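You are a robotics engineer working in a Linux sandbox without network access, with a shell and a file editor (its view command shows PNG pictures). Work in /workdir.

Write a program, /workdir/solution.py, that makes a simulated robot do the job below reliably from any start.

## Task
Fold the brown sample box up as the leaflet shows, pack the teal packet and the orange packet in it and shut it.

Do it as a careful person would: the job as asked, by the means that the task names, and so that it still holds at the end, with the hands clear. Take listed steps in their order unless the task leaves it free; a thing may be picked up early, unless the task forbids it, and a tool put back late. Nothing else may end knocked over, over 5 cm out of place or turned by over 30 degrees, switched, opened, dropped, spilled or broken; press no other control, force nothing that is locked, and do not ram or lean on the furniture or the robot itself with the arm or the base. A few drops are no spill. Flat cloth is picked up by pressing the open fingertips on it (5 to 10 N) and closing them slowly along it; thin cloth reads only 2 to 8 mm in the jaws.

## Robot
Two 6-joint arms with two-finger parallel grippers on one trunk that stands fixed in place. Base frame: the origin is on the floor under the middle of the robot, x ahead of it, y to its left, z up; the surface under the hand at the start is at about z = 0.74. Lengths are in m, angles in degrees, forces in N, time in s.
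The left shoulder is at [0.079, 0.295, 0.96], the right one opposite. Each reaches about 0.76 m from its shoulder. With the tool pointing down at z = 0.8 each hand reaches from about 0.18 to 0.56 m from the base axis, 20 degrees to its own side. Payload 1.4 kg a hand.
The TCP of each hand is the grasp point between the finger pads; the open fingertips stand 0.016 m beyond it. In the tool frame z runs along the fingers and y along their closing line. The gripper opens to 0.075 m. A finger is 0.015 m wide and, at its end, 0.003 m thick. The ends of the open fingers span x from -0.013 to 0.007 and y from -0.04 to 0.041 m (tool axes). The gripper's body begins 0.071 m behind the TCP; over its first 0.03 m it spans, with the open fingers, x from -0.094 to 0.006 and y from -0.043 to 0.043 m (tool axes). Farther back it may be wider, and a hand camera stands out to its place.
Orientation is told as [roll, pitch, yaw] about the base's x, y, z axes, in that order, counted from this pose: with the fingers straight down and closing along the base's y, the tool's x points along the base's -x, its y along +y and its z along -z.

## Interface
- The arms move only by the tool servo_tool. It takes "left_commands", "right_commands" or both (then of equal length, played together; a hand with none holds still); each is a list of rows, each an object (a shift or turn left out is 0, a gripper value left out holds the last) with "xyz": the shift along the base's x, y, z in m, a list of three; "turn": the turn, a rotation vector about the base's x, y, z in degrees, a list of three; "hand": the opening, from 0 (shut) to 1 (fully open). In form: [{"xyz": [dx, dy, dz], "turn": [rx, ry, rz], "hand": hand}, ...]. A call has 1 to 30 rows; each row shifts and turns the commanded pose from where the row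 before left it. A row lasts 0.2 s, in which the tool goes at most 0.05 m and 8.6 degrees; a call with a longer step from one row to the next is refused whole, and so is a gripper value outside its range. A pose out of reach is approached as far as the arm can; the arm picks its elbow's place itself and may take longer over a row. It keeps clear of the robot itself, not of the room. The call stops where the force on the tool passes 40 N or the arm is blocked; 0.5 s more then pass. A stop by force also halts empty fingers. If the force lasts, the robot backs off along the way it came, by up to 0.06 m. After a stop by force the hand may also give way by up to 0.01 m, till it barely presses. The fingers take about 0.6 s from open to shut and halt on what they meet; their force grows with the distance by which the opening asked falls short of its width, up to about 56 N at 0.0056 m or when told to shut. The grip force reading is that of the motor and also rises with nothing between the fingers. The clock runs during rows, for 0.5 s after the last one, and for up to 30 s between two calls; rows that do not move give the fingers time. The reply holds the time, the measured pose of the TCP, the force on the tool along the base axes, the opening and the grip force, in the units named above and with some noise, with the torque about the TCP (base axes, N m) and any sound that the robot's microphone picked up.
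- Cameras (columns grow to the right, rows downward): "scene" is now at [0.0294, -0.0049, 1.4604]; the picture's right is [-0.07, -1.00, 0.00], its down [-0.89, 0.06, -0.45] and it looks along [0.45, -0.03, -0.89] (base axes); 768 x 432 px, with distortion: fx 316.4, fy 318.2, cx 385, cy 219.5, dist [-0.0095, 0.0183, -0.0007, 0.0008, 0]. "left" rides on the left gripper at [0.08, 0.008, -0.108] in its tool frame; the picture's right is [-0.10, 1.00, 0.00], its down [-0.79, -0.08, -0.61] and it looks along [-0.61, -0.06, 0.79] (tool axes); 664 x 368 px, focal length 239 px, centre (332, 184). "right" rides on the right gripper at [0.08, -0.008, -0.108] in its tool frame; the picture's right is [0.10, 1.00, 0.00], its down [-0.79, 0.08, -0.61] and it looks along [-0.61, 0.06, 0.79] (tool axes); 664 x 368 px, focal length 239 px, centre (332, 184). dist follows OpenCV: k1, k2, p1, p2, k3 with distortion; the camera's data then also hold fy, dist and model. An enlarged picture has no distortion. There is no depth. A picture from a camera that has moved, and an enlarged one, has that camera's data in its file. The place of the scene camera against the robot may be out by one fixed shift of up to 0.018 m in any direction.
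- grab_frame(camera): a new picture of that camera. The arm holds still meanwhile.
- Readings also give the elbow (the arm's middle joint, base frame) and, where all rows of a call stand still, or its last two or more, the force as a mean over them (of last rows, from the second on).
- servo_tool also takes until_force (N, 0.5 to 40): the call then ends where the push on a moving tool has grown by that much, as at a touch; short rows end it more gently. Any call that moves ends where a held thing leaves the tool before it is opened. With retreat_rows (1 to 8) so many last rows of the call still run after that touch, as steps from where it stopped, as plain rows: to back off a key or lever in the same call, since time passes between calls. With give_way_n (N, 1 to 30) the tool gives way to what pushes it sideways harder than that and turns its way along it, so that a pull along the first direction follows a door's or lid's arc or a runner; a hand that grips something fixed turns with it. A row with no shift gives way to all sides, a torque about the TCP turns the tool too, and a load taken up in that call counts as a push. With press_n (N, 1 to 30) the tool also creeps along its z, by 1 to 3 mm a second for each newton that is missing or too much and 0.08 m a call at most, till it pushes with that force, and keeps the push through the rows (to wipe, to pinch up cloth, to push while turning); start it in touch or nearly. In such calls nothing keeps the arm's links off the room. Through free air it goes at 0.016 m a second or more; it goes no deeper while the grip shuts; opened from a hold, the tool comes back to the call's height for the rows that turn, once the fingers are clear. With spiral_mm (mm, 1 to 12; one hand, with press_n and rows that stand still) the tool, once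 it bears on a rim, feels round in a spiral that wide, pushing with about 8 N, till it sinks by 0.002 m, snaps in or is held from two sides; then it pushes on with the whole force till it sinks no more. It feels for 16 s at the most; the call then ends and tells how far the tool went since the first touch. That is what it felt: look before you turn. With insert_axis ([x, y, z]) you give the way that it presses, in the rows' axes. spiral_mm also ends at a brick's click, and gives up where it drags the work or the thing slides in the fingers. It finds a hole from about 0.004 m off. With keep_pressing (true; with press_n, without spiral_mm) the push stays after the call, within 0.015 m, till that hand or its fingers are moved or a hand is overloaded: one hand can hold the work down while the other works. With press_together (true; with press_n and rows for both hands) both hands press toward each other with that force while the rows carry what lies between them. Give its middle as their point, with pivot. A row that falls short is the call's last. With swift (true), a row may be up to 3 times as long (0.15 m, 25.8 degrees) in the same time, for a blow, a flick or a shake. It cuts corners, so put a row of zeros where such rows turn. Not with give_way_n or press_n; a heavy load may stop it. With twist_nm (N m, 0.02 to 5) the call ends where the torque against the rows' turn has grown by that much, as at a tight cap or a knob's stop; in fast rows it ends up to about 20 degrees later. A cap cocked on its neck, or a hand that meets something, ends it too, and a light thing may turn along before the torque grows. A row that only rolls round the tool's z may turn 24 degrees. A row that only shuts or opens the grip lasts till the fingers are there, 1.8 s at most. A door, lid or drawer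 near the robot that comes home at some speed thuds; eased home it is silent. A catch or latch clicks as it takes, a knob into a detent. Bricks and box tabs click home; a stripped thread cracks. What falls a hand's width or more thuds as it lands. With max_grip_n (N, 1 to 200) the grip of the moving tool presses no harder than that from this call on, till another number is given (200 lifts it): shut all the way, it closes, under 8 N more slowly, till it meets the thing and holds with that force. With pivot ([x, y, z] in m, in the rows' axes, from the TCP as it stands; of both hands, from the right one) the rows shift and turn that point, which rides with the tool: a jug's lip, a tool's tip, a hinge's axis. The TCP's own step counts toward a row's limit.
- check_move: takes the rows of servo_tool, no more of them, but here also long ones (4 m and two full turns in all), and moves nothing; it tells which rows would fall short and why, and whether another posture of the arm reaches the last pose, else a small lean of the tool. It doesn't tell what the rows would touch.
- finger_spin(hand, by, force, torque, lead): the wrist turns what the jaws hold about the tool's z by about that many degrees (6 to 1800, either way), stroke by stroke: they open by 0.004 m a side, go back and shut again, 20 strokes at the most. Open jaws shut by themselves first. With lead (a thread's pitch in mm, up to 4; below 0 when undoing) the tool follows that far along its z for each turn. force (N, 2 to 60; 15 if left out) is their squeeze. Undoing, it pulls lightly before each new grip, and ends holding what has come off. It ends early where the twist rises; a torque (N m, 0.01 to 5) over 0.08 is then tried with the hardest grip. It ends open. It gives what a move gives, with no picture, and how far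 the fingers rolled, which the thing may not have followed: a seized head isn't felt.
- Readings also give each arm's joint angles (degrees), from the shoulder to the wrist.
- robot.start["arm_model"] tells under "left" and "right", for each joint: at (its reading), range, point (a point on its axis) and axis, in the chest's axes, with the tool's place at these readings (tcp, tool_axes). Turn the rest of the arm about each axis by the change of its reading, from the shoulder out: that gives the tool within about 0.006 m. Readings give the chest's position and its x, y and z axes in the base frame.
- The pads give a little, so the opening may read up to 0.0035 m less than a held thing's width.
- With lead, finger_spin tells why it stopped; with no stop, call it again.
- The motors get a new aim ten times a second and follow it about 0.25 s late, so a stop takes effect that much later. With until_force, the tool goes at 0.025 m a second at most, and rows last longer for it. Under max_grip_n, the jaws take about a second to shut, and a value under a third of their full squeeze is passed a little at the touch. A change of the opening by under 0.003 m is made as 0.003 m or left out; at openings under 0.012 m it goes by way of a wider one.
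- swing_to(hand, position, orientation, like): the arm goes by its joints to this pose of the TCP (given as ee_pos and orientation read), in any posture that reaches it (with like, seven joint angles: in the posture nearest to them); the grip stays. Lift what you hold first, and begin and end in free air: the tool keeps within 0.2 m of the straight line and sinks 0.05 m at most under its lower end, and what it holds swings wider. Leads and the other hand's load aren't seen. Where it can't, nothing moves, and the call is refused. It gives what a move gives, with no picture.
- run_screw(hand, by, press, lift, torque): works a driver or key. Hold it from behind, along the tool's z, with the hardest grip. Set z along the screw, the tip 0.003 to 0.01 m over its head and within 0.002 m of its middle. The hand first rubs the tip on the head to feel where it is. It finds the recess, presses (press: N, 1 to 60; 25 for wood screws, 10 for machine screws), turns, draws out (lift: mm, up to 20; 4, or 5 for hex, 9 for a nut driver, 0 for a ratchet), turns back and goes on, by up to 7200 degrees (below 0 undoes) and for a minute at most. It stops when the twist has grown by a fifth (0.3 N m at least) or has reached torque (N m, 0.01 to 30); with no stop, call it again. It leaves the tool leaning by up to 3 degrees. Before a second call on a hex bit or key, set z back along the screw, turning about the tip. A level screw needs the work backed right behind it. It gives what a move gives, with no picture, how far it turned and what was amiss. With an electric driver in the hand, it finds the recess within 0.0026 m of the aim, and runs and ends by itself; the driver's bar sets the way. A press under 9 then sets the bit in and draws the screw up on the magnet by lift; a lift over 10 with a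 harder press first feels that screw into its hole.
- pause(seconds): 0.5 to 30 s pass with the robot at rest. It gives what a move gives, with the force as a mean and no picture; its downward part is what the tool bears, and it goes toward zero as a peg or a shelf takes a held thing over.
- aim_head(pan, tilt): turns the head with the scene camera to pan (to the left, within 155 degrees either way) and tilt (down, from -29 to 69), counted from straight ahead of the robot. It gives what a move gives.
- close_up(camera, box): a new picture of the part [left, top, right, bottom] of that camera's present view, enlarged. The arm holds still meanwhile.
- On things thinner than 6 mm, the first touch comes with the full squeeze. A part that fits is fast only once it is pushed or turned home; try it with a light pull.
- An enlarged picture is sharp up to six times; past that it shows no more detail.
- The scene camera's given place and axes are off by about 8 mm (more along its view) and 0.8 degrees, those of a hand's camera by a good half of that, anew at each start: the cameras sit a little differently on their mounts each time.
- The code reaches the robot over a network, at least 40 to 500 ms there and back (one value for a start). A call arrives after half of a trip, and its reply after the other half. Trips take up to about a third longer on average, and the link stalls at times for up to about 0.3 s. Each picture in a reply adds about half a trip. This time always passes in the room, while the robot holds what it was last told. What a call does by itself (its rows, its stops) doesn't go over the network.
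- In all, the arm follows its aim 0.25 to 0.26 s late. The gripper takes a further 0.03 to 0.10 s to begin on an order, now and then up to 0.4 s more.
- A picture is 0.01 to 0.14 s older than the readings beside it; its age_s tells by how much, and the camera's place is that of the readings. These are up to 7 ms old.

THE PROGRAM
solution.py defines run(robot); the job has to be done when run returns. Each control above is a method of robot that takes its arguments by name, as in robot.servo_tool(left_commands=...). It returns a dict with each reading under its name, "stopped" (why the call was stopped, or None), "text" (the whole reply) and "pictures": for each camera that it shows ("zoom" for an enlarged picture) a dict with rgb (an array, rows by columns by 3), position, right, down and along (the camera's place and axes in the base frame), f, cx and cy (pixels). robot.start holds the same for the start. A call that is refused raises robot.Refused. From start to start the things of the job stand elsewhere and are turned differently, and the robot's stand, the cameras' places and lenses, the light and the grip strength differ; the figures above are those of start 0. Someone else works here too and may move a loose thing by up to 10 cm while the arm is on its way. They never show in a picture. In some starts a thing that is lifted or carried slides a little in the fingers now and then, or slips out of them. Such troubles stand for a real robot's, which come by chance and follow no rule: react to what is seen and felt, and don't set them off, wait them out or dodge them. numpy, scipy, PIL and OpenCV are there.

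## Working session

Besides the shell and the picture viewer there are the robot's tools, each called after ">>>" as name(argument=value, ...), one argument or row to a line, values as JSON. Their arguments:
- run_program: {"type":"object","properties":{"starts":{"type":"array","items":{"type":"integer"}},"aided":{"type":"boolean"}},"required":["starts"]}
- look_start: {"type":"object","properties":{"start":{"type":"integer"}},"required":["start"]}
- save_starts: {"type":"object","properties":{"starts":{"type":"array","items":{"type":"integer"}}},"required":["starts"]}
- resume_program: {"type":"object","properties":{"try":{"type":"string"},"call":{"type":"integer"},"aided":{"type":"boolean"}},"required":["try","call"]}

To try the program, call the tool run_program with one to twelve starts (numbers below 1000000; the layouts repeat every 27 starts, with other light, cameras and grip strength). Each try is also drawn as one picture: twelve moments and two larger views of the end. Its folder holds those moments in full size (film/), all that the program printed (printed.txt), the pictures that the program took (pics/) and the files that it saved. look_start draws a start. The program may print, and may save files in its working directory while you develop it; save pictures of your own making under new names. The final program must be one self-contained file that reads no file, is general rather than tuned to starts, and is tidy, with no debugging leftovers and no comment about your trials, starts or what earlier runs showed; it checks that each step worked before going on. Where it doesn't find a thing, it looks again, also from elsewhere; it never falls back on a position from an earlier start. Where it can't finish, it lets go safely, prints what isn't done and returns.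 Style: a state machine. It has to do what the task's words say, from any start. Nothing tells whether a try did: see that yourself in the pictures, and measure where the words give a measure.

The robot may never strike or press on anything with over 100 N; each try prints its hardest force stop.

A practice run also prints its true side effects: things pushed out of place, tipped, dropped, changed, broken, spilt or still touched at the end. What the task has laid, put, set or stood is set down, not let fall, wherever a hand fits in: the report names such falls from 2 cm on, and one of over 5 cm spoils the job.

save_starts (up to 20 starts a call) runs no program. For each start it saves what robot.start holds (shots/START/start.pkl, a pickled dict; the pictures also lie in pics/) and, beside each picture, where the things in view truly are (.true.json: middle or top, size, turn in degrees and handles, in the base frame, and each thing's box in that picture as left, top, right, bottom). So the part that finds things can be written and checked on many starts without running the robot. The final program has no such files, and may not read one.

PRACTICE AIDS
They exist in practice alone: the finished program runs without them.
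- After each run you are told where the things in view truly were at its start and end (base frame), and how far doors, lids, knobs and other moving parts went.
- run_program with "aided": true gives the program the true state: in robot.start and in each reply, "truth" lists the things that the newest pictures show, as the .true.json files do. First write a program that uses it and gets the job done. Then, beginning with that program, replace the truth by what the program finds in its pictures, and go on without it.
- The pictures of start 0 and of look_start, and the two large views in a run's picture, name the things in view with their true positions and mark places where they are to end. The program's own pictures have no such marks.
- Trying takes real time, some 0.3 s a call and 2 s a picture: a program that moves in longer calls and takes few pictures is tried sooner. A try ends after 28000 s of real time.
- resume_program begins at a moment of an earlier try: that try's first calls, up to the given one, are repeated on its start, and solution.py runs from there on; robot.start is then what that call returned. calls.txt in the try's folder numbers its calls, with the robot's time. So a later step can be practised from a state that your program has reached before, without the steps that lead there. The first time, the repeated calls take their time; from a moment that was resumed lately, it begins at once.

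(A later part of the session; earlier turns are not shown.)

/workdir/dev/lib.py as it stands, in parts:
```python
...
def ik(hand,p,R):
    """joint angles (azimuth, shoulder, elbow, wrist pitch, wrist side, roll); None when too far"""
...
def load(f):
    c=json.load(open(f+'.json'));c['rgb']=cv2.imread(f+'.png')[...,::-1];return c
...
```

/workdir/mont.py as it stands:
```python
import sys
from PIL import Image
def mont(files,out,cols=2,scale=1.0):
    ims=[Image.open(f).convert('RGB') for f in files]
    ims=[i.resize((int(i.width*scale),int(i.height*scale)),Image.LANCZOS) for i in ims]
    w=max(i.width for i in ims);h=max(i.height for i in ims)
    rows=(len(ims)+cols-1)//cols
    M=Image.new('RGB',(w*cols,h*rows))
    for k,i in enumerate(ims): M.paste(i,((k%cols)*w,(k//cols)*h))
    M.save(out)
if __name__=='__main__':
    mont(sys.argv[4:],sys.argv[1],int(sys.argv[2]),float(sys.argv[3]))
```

View /workdir/pics/m.png

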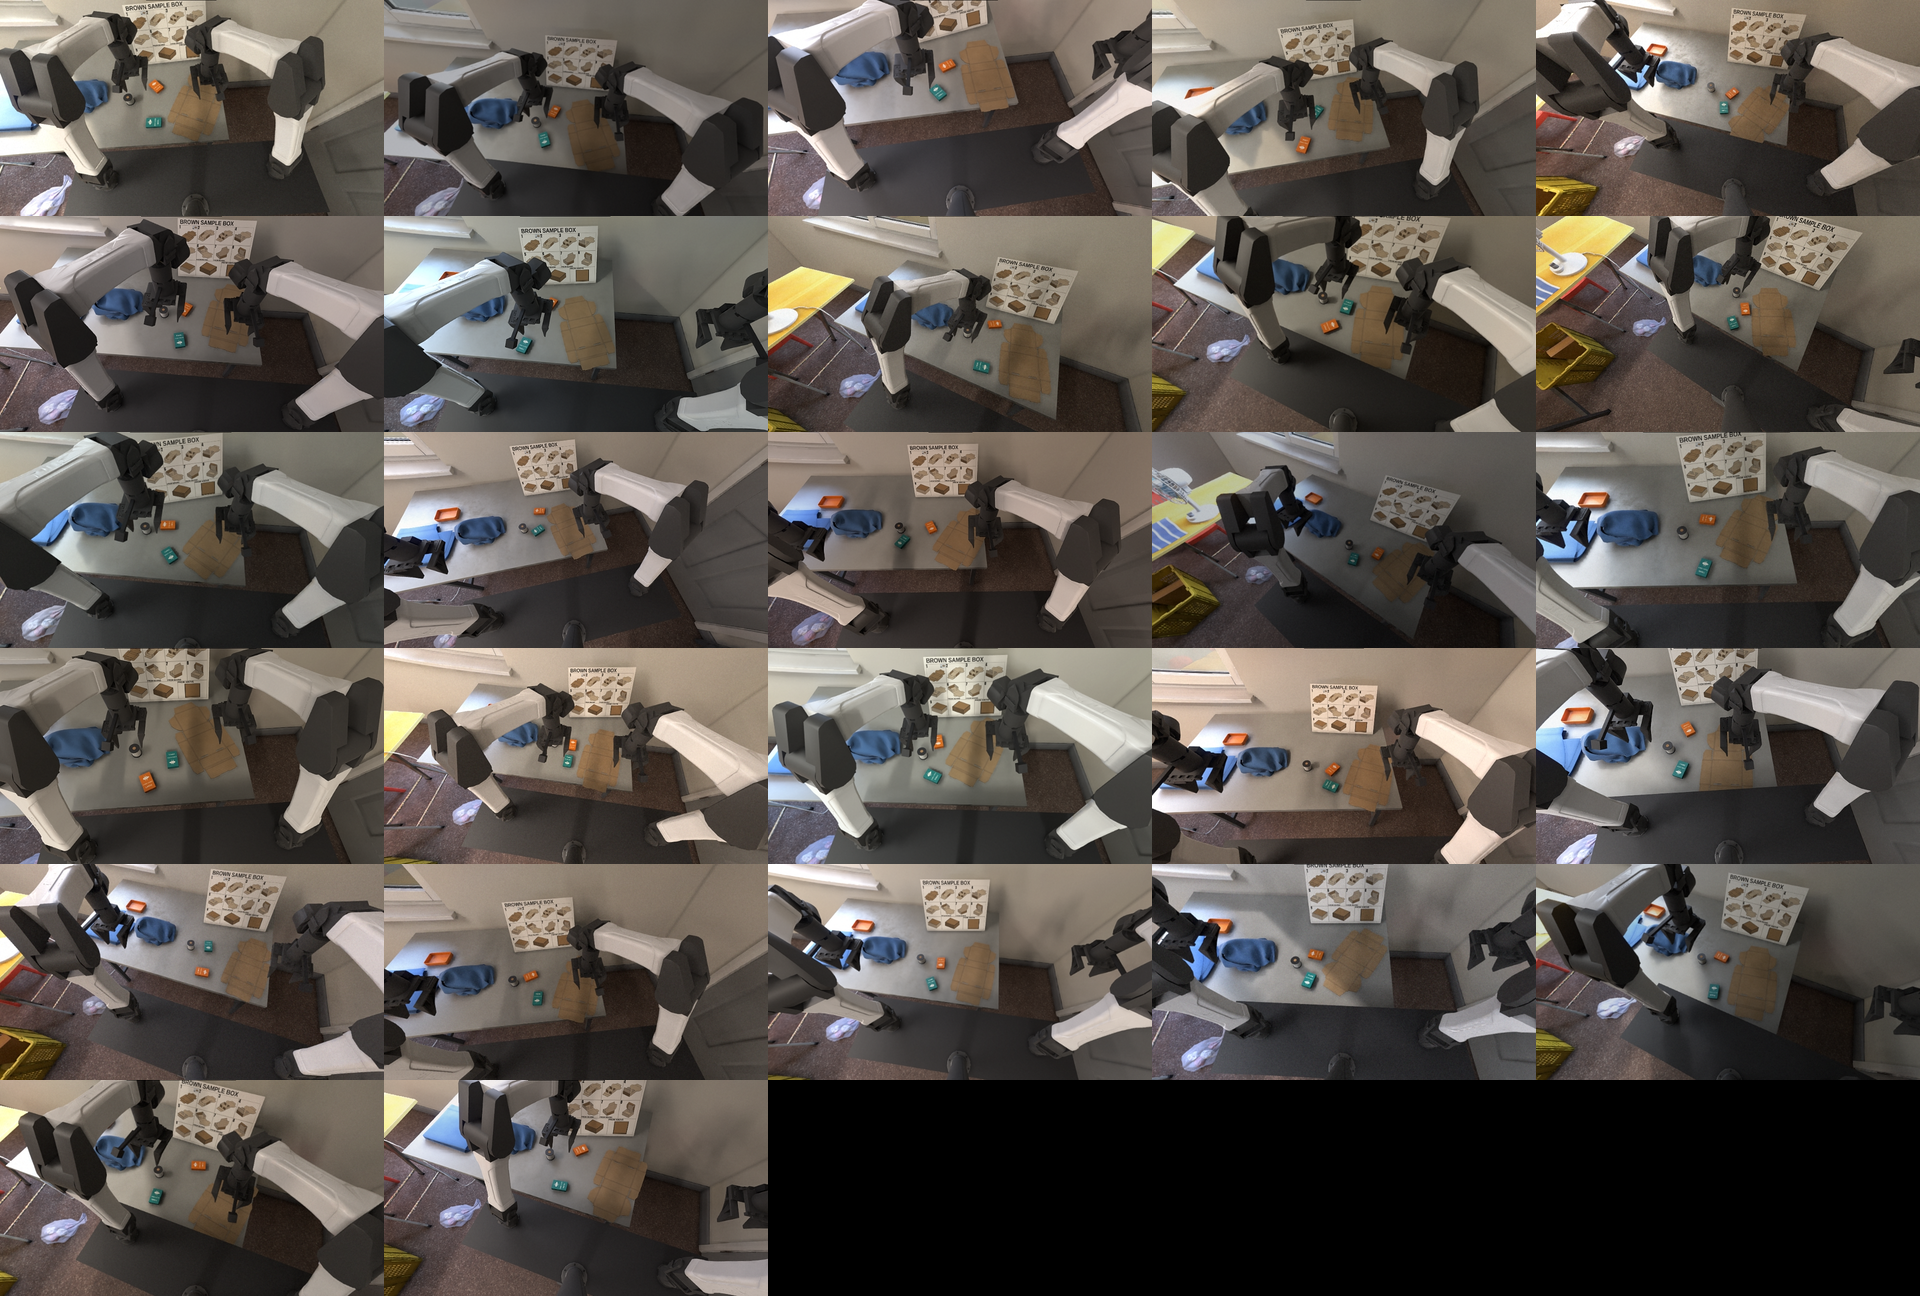

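```bash
cd /workdir; python mont.py pics/m.png 3 0.8 runs/003_start0/pics/00{3,4,5,6,8,9}_zoom.png; cat runs/010_start0/printed.txt | head -40; cat dev/e4.py; cat dev/e5.py
```

```text
[-48.6   7.5   3.9] [3. 6. 1.] -114.0 [ -0.7544 -10.8444   6.    ]
[-34.9  13.2   4.4] [13. 10.  1.] -114.0 [-2.3107 -6.6114  6.5   ]
[-14.   17.4   5.1] [30. 13.  2.] -113.0 [-2.24   -6.0326  5.3   ]
[ 5.3 19.7  5.4] [46. 15.  1.] -113.0 [-1.9759 -6.134   3.8   ]
[26.4 19.9  5.8] [62. 16.  1.] -112.0 [-3.0547 -2.2358  3.7   ]
[47.2 22.2  6.5] [77. 18.  1.] -111.0 [-3.4021  1.003   4.9   ]
hold t=14.8 l p=[ 0.3919 -0.0792  0.7585] err=[ 1.4 -1.7 24. ] rerr=[-1.4  0.5  0.4] F=[-12.3, 9.3, 9.0] w=0.0 g=42.7
(105, -10) [105.6   0.3 -13.8] [1.8, -1.4, -5.9] [0.372, -0.115, 0.742] 6.4 0.0
(105, 0) [106.6   0.3  -5. ] [2.6, -0.6, -7.1] [0.372, -0.115, 0.744] 7.8 0.0
(105, 10) [106.8   0.2   2.1] [3.0, -2.0, -9.3] [0.372, -0.115, 0.746] 8.9 0.0
(100, 20) [106.1   0.5   9.8] [1.4, -2.8, -7.4] [0.372, -0.115, 0.748] 10.9 0.0
(135, 10) [136.   -0.2   7.8] [-1.9, 3.6, 2.6] [0.372, -0.115, 0.741] 0.9 -0.1
(100, 20) [101.5  -1.1  16.1] [2.4, -2.3, -2.6] [0.372, -0.115, 0.741] 0.9 -0.1
(85, 30) [86.7 -2.7 28.8] [2.9, -4.3, -2.8] [0.372, -0.115, 0.741] 0.9 -0.1
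(130, 30) [131.5  -2.4  26.5] [-0.9, 4.0, 0.2] [0.372, -0.115, 0.741] 0.9 -0.1
(85, 30) [85.2 -1.8 29. ] [2.1, -2.6, -3.5] [0.372, -0.115, 0.741] 0.9 -0.1
(68, 35) [69.2 -1.  32.6] [1.8, 0.1, -4.7] [0.372, -0.116, 0.741] 0.9 -0.1
(120, 40) [120.4  -5.3  35.2] [-1.2, 2.9, -2.0] [0.372, -0.116, 0.741] 0.9 -0.1
(68, 35) [67.6  1.7 39.6] [1.0, -2.6, 0.9] [0.372, -0.116, 0.741] 0.9 -0.1
(50, 30) [50.5  1.1 35.8] [-0.6, -1.7, 2.9] [0.372, -0.116, 0.741] 0.9 -0.1
(110, 50) [110.1  -3.7  45.7] [-1.8, 3.9, -2.3] [0.372, -0.116, 0.741] 0.9 -0.1
(50, 30) [49.6  1.6 35.6] [-0.6, -2.7, 2.6] [0.372, -0.116, 0.741] 0.9 -0.1
(35, 25) [34.9 -3.1 30. ] [-2.8, -1.5, 3.6] [0.372, -0.116, 0.741] 0.9 -0.1
(110, 50) [109.4  -5.5  44.1] [0.4, 0.5, -4.3] [0.372, -0.116, 0.741] 0.9 -0.1
from lib import *
def run(robot):
    b=Bot(robot)
    robot.aim_head(pan=0,tilt=60)
    sc=b.pic('scene');cam=np.array(sc['position'])
    b.go(left=[([.3,.4,1.0],None)],right=[([.33,-.1,1.0],None)])
    P=np.array([.42,-.02,1.02]);v=unit(P-cam);z=unit(np.array([.8,.6,0])-v*(v@[.8,.6,0]))
    out=[]
    for nm,R,g in [('y',frame(z,y=-v),0.),('x',frame(z,x=v),0.),('xo',frame(z,x=v),1.),('xh',frame(z,x=v),.3)]:
        print(nm,ik('right',P,R),margin('right',P,R))
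        if margin('right',P,R)<3: R=R@np.diag([-1,-1,1]);print(ik('right',P,R))
        b.go(right=[(P,R,g)]);b.go(right=[(P,R,g)]*2)
        u=proj(sc,P-.06*z)[0]
        pic=b.zoom('scene',[u[0]-130,u[1]-73,u[0]+130,u[1]+73]);out.append((nm,pic,b.pose('right')))
    pickle.dump(out,open('geo.pkl','wb'))
from lib import *
def cases():
    out=[]
    P=np.array([.53,-.03,.743])
    for g in (0.,1.):
        for a in (0,30,45,55,65,72,80,86):
            s,c=np.sin(np.radians(a)),np.cos(np.radians(a));e=unit([1,.15,0])
            R=frame(e*s-[0,0,c],y=-(-e*c-[0,0,s]))
            out.append(('y',a,g,P if a>30 else np.array([.42,-.05,.743]),R,np.array([0,-.0375*g,.016])))
    for a in (0,15,30,45,55):
        s,c=np.sin(np.radians(a)),np.cos(np.radians(a));e=unit([.15,-1,0])
        out.append(('-x',a,0.,np.array([.40,-.13,.743]),frame(e*s-[0,0,c],x=(e*c+[0,0,s])),np.array([0,0,.016])))
    for a in (15,30,45,55):
        s,c=np.sin(np.radians(a)),np.cos(np.radians(a));e=unit([1,.15,0])
        out.append(('+x',a,0.,P-[.05,0,0],frame(e*s-[0,0,c],x=-(e*c+[0,0,s])),np.array([0,0,.016])))
    return out
def run(robot):
    b=Bot(robot)
    b.go(left=[([.3,.45,1.0],None)])
    for nm,a,g,P,R,off in cases():
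        if margin('right',P-R@off+[0,0,.09],R)<2 or margin('right',P-R@off,R)<2: print('skip',nm,a);continue
        b.go(right=[(b.cmd['right'][0]+[0,0,.05],None),(P-R@off+[0,0,.09],R,g)])
        z=.05
        for k in range(8):
            b.go(right=[(P-R@off+[0,0,z],R)],v=.015);p,Rm=b.pose('right');h=(p+Rm@off)[2]-.743
            if h-z>.014:break
            z-=.012
        print(nm,a,g,'tip height',round(h*1000,1),'tilt',round(np.degrees(np.arccos(-Rm[2,2])),1),b.r['right_contact_force'][2])
        b.go(right=[(P-R@off+[0,0,.06],R)])
```

View /workdir/pics/m.png

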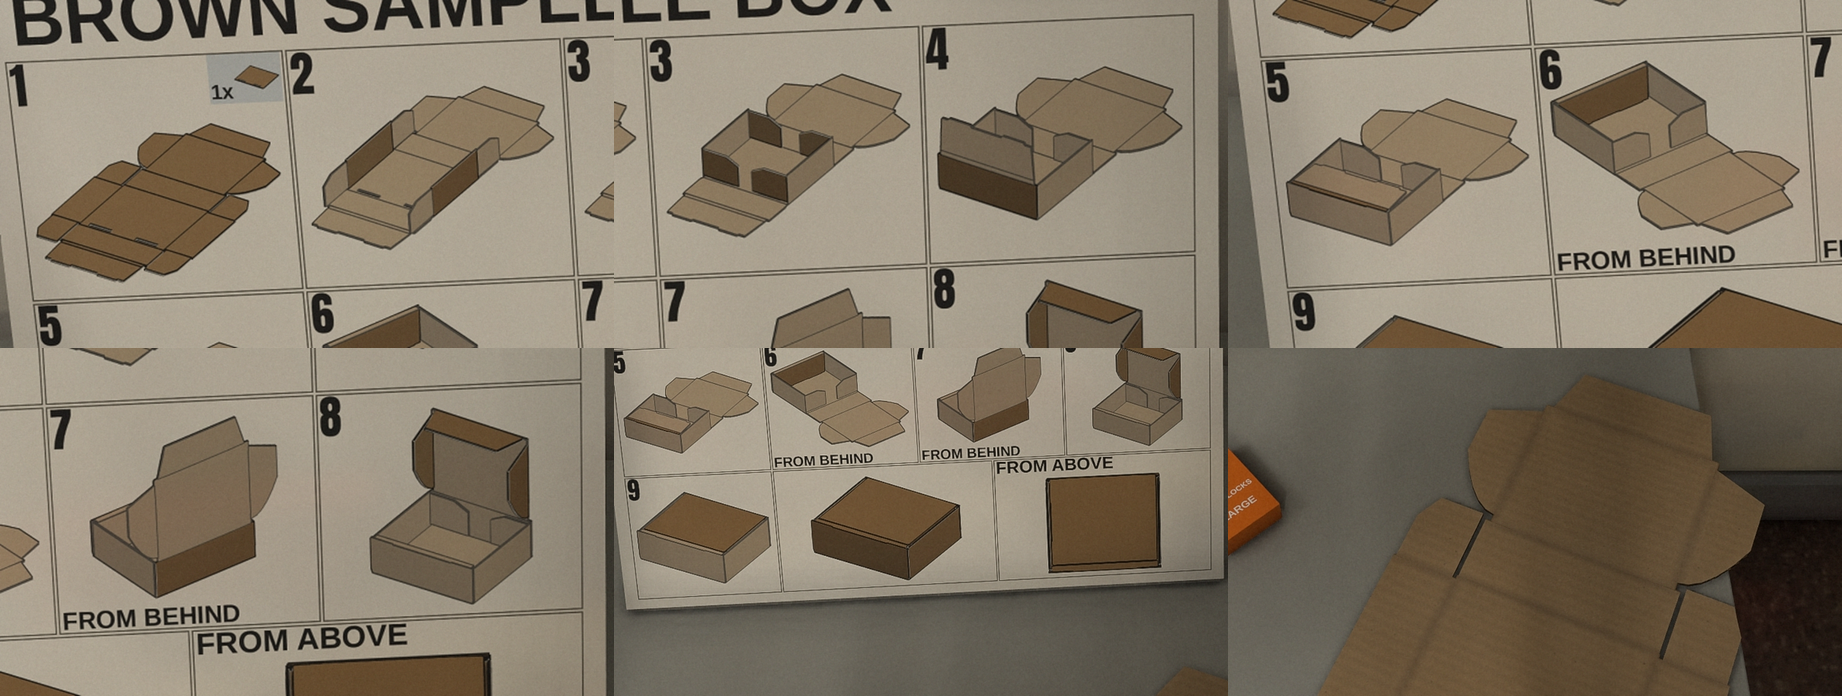

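```bash
cd /workdir; cat > /tmp/t3.py <<'E'
import sys,pickle;sys.path.insert(0,'/workdir/dev');from lib import *
for s in (0,8,16):
    tr,log,sc,z,te=pickle.load(open(f'/workdir/runs/022_start{s}/cal.pkl','rb'))
    for h in('left','right'):
        E=[];S=[]
        for k,l in enumerate([l for l in log if l[0]==h]):
            p,R=l[1];qc=ik(h,p,R);qm=ik(h,*l[2])
            prev=ik(h,p+[0,0,.04],R) if k%3!=2 else ik(h,p-[0,0,.015],R)
            E.append(qc-qm);S.append(qc-prev)
        E=np.array(E);S=np.array(S)
        print(s,h)
        for j in range(6):
            a=E[S[:,j]>2,j];b=E[S[:,j]<-2,j]
            print('  j',j,'plus',len(a),a.mean().round(2) if len(a) else '',a.std().round(2) if len(a) else '','minus',len(b),b.mean().round(2) if len(b) else '',b.std().round(2) if len(b) else '','range',E[:,j].min().round(2),E[:,j].max().round(2))
l=log[3];print(l[4],ik(l[0],*l[2]))
E
python /tmp/t3.py; python - <<'E'
import pickle,numpy as np,json,glob
for i in range(27):
    s=pickle.load(open(f'/workdir/shots/{i}/start.pkl','rb'))
    T={}
    for f in glob.glob(f'/workdir/shots/{i}/pics/*.true.json'):
        t=json.load(open(f))
        for o in (t if isinstance(t,list) else t['things']): T[o['name']]=o
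    g=lambda n:(T[n]['centre'][:2],T[n]['yaw']) if n in T else None
    print(i,g('brown sample box'),g('teal packet'),g('orange packet'),T.get('spool of white cord',{}).get('centre'),s['left_ee_pos'],s['right_ee_pos'])
print([k for k in s])
E
```

```text
0 left
  j 0 plus 0   minus 0   range -0.58 0.34
  j 1 plus 15 0.75 0.33 minus 3 -0.52 0.46 range -1.11 1.33
  j 2 plus 12 0.58 0.7 minus 0   range -1.29 2.14
  j 3 plus 7 0.35 0.36 minus 15 -0.71 0.58 range -1.86 0.79
  j 4 plus 0   minus 0   range -0.92 0.89
  j 5 plus 0   minus 0   range -0.54 0.65
0 right
  j 0 plus 0   minus 0   range -0.45 0.45
  j 1 plus 15 0.97 0.31 minus 1 -0.67 0.0 range -0.67 1.65
  j 2 plus 12 0.29 0.35 minus 0   range -1.4 1.09
  j 3 plus 7 0.29 0.24 minus 15 -0.63 0.25 range -1.09 0.82
  j 4 plus 0   minus 0   range -0.65 0.93
  j 5 plus 0   minus 0   range -0.24 0.73
8 left
  j 0 plus 0   minus 0   range -0.45 0.38
  j 1 plus 15 0.89 0.15 minus 3 -0.88 0.22 range -1.19 1.24
  j 2 plus 14 0.41 0.26 minus 0   range -1.61 0.92
  j 3 plus 7 0.37 0.27 minus 15 -0.5 0.33 range -1.3 0.81
  j 4 plus 0   minus 0   range -0.81 0.73
  j 5 plus 0   minus 0   range -0.73 0.78
8 right
  j 0 plus 0   minus 0   range -0.22 0.33
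  j 1 plus 14 0.85 0.19 minus 3 -0.93 0.27 range -1.27 1.27
  j 2 plus 11 -0.04 0.32 minus 0   range -1.1 0.5
  j 3 plus 7 0.34 0.3 minus 15 -0.28 0.47 range -1.09 0.83
  j 4 plus 0   minus 0   range -0.53 0.78
  j 5 plus 0   minus 0   range -0.39 0.52
16 left
  j 0 plus 0   minus 0   range -0.44 0.43
  j 1 plus 14 0.75 0.23 minus 3 -1.25 0.11 range -1.41 1.24
  j 2 plus 14 0.43 0.34 minus 0   range -1.13 1.02
  j 3 plus 7 0.38 0.29 minus 15 -0.5 0.31 range -1.01 0.68
  j 4 plus 0   minus 0   range -0.77 0.94
  j 5 plus 0   minus 0   range -0.6 0.59
16 right
  j 0 plus 0   minus 0   range -0.41 0.4
  j 1 plus 13 0.7 0.21 minus 1 -1.16 0.0 range -1.16 1.09
  j 2 plus 15 0.56 0.36 minus 0   range -0.88 1.12
  j 3 plus 7 0.33 0.18 minus 15 -0.71 0.25 range -1.38 0.61
  j 4 plus 0   minus 0   range -0.67 0.81
  j 5 plus 0   minus 0   range -0.24 0.69
[27.9, 32.0, 0.0, 106.9, 3.2, 68.6, 89.3] [-27.9338  32.0581 106.8845   3.1353 -21.4568 -89.2663]
0 ([0.386, -0.034], -114.0) ([0.317, 0.179], -1.0) ([0.532, 0.175], -48.0) [0.45, 0.31, 0.763] [0.3835, 0.2074, 0.9521] [0.3282, -0.0749, 0.9519]
1 ([0.345, -0.058], -70.0) ([0.31, 0.196], 116.0) ([0.488, 0.175], -108.0) [0.4, 0.26, 0.763] [0.342, 0.1955, 0.9521] [0.3167, -0.1048, 0.9524]
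2 ([0.452, -0.204], -88.0) ([0.411, 0.045], -56.0) ([0.56, -0.015], 22.0) [0.55, 0.16, 0.763] [0.3251, 0.0882, 0.9542] [0.2785, -0.5729, 0.9548]
3 ([0.485, -0.128], -106.0) ([0.51, 0.064], 50.0) ([0.336, 0.138], 67.0) [0.5, 0.21, 0.763] [0.3185, 0.1023, 0.9532] [0.3615, -0.1594, 0.9524]
4 ([0.395, -0.08], 65.0) ([0.339, 0.148], -72.0) ([0.447, 0.124], -124.0) None [0.259, 0.4657, 0.9943] [0.3147, -0.1103, 0.9537]
5 ([0.483, -0.129], -102.0) ([0.351, 0.112], 103.0) ([0.535, 0.099], 63.0) [0.5, 0.21, 0.763] [0.3066, 0.1315, 1.0163] [0.309, -0.1256, 0.9523]
6 ([0.412, -0.032], -70.0) ([0.331, 0.267], -104.0) ([0.592, 0.178], -112.0) [0.5, 0.31, 0.763] [0.287, 0.1681, 0.9822] [0.2845, -0.4288, 0.9928]
7 ([0.444, -0.117], -79.0) ([0.347, 0.073], -172.0) ([0.627, 0.088], -152.0) [0.5, 0.21, 0.763] [0.3498, 0.1764, 0.9528] [0.3184, -0.5334, 0.9529]
8 ([0.347, -0.004], -75.0) ([0.409, 0.184], 95.0) ([0.279, 0.216], -132.0) [0.4, 0.31, 0.763] [0.3368, 0.2086, 0.9516] [0.2685, -0.0566, 0.952]
9 ([0.372, -0.024], -61.0) ([0.271, 0.181], -42.0) ([0.385, 0.163], 124.0) [0.45, 0.26, 0.763] [0.3355, 0.2132, 0.9879] [0.2927, -0.4195, 0.9904]
10 ([0.393, -0.089], -123.0) ([0.322, 0.123], 130.0) ([0.487, 0.155], 6.0) None [0.2903, 0.1692, 1.022] [0.3083, -0.13, 0.9525]
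11 ([0.458, -0.091], -76.0) ([0.525, 0.123], 29.0) ([0.68, 0.1], -12.0) None [0.2584, 0.4677, 0.9854] [0.299, -0.1486, 0.9867]
12 ([0.467, 0.011], -119.0) ([0.465, 0.335], 57.0) ([0.561, 0.182], 117.0) None [0.2718, 0.5798, 0.9542] [0.3207, -0.0883, 0.9526]
13 ([0.469, -0.024], -106.0) ([0.388, 0.238], 107.0) ([0.502, 0.136], 89.0) [0.45, 0.31, 0.763] [0.2396, 0.488, 0.9896] [0.3248, -0.0809, 0.9522]
14 ([0.502, -0.093], -117.0) ([0.331, 0.104], -108.0) ([0.585, 0.099], 171.0) None [0.3352, 0.5153, 0.9534] [0.3499, -0.1831, 0.9526]
15 ([0.48, -0.11], -68.0) ([0.402, 0.049], 95.0) ([0.305, 0.154], -67.0) [0.45, 0.21, 0.763] [0.3646, 0.1648, 0.9531] [0.3599, -0.1632, 0.9531]
16 ([0.403, -0.087], -98.0) ([0.388, 0.104], 88.0) ([0.506, 0.095], -90.0) [0.5, 0.21, 0.763] [0.3078, 0.135, 0.9779] [0.292, -0.1628, 0.9761]
17 ([0.465, -0.056], -117.0) ([0.336, 0.148], -23.0) ([0.534, 0.141], 103.0) [0.45, 0.21, 0.763] [0.3632, 0.1616, 0.9525] [0.3076, -0.131, 0.9938]
18 ([0.468, -0.132], -109.0) ([0.429, 0.073], 155.0) ([0.534, 0.067], -131.0) None [0.2807, 0.4395, 1.0219] [0.3423, -0.1967, 0.9746]
19 ([0.267, -0.008], -96.0) ([0.292, 0.201], 68.0) ([0.509, 0.177], 118.0) [0.4, 0.26, 0.763] [0.3221, 0.2831, 0.9838] [0.2685, -0.0597, 0.9519]
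20 ([0.476, -0.149], -100.0) ([0.585, 0.105], 104.0) ([0.398, 0.093], -174.0) None [0.2775, 0.4415, 1.0181] [0.3349, -0.2087, 0.9936]
21 ([0.409, -0.045], -108.0) ([0.386, 0.17], 86.0) ([0.535, 0.22], -158.0) None [0.2434, 0.4863, 1.0102] [0.322, -0.0859, 0.9525]
22 ([0.385, -0.028], -98.0) ([0.303, 0.211], 120.0) ([0.445, 0.185], 98.0) [0.45, 0.31, 0.763] [0.2349, 0.4929, 0.9949] [0.359, -0.4771, 0.9542]
23 ([0.487, -0.067], 58.0) ([0.31, 0.184], 74.0) ([0.458, 0.167], -11.0) [0.4, 0.26, 0.763] [0.2521, 0.4768, 1.0233] [0.2746, -0.4492, 1.0069]
24 ([0.365, 0.042], -79.0) ([0.256, 0.217], -74.0) ([0.462, 0.268], 176.0) [0.4, 0.36, 0.763] [0.2903, 0.3423, 1.0169] [0.3058, -0.379, 0.9489]
25 ([0.315, 0.0], -102.0) ([0.275, 0.318], -82.0) ([0.517, 0.184], 17.0) [0.4, 0.36, 0.763] [0.3041, 0.3107, 1.0133] [0.2724, -0.0063, 0.9524]
26 ([0.472, -0.08], 84.0) ([0.3, 0.198], 8.0) ([0.539, 0.164], -137.0) [0.45, 0.31, 0.763] [0.379, 0.2027, 0.9536] [0.2799, -0.4411, 0.9515]
['stopped', 'text', 'time_s', 'left_ee_pos', 'left_orientation', 'left_contact_force', 'left_ft_torque', 'left_gripper_width', 'left_grip_force', 'left_joint angles', 'left_elbow', 'right_ee_pos', 'right_orientation', 'right_contact_force', 'right_ft_torque', 'right_gripper_width', 'right_grip_force', 'right_joint angles', 'right_elbow', 'chest position', 'chest axes', 'head pan, tilt', 'pictures', 'arm_model']
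```

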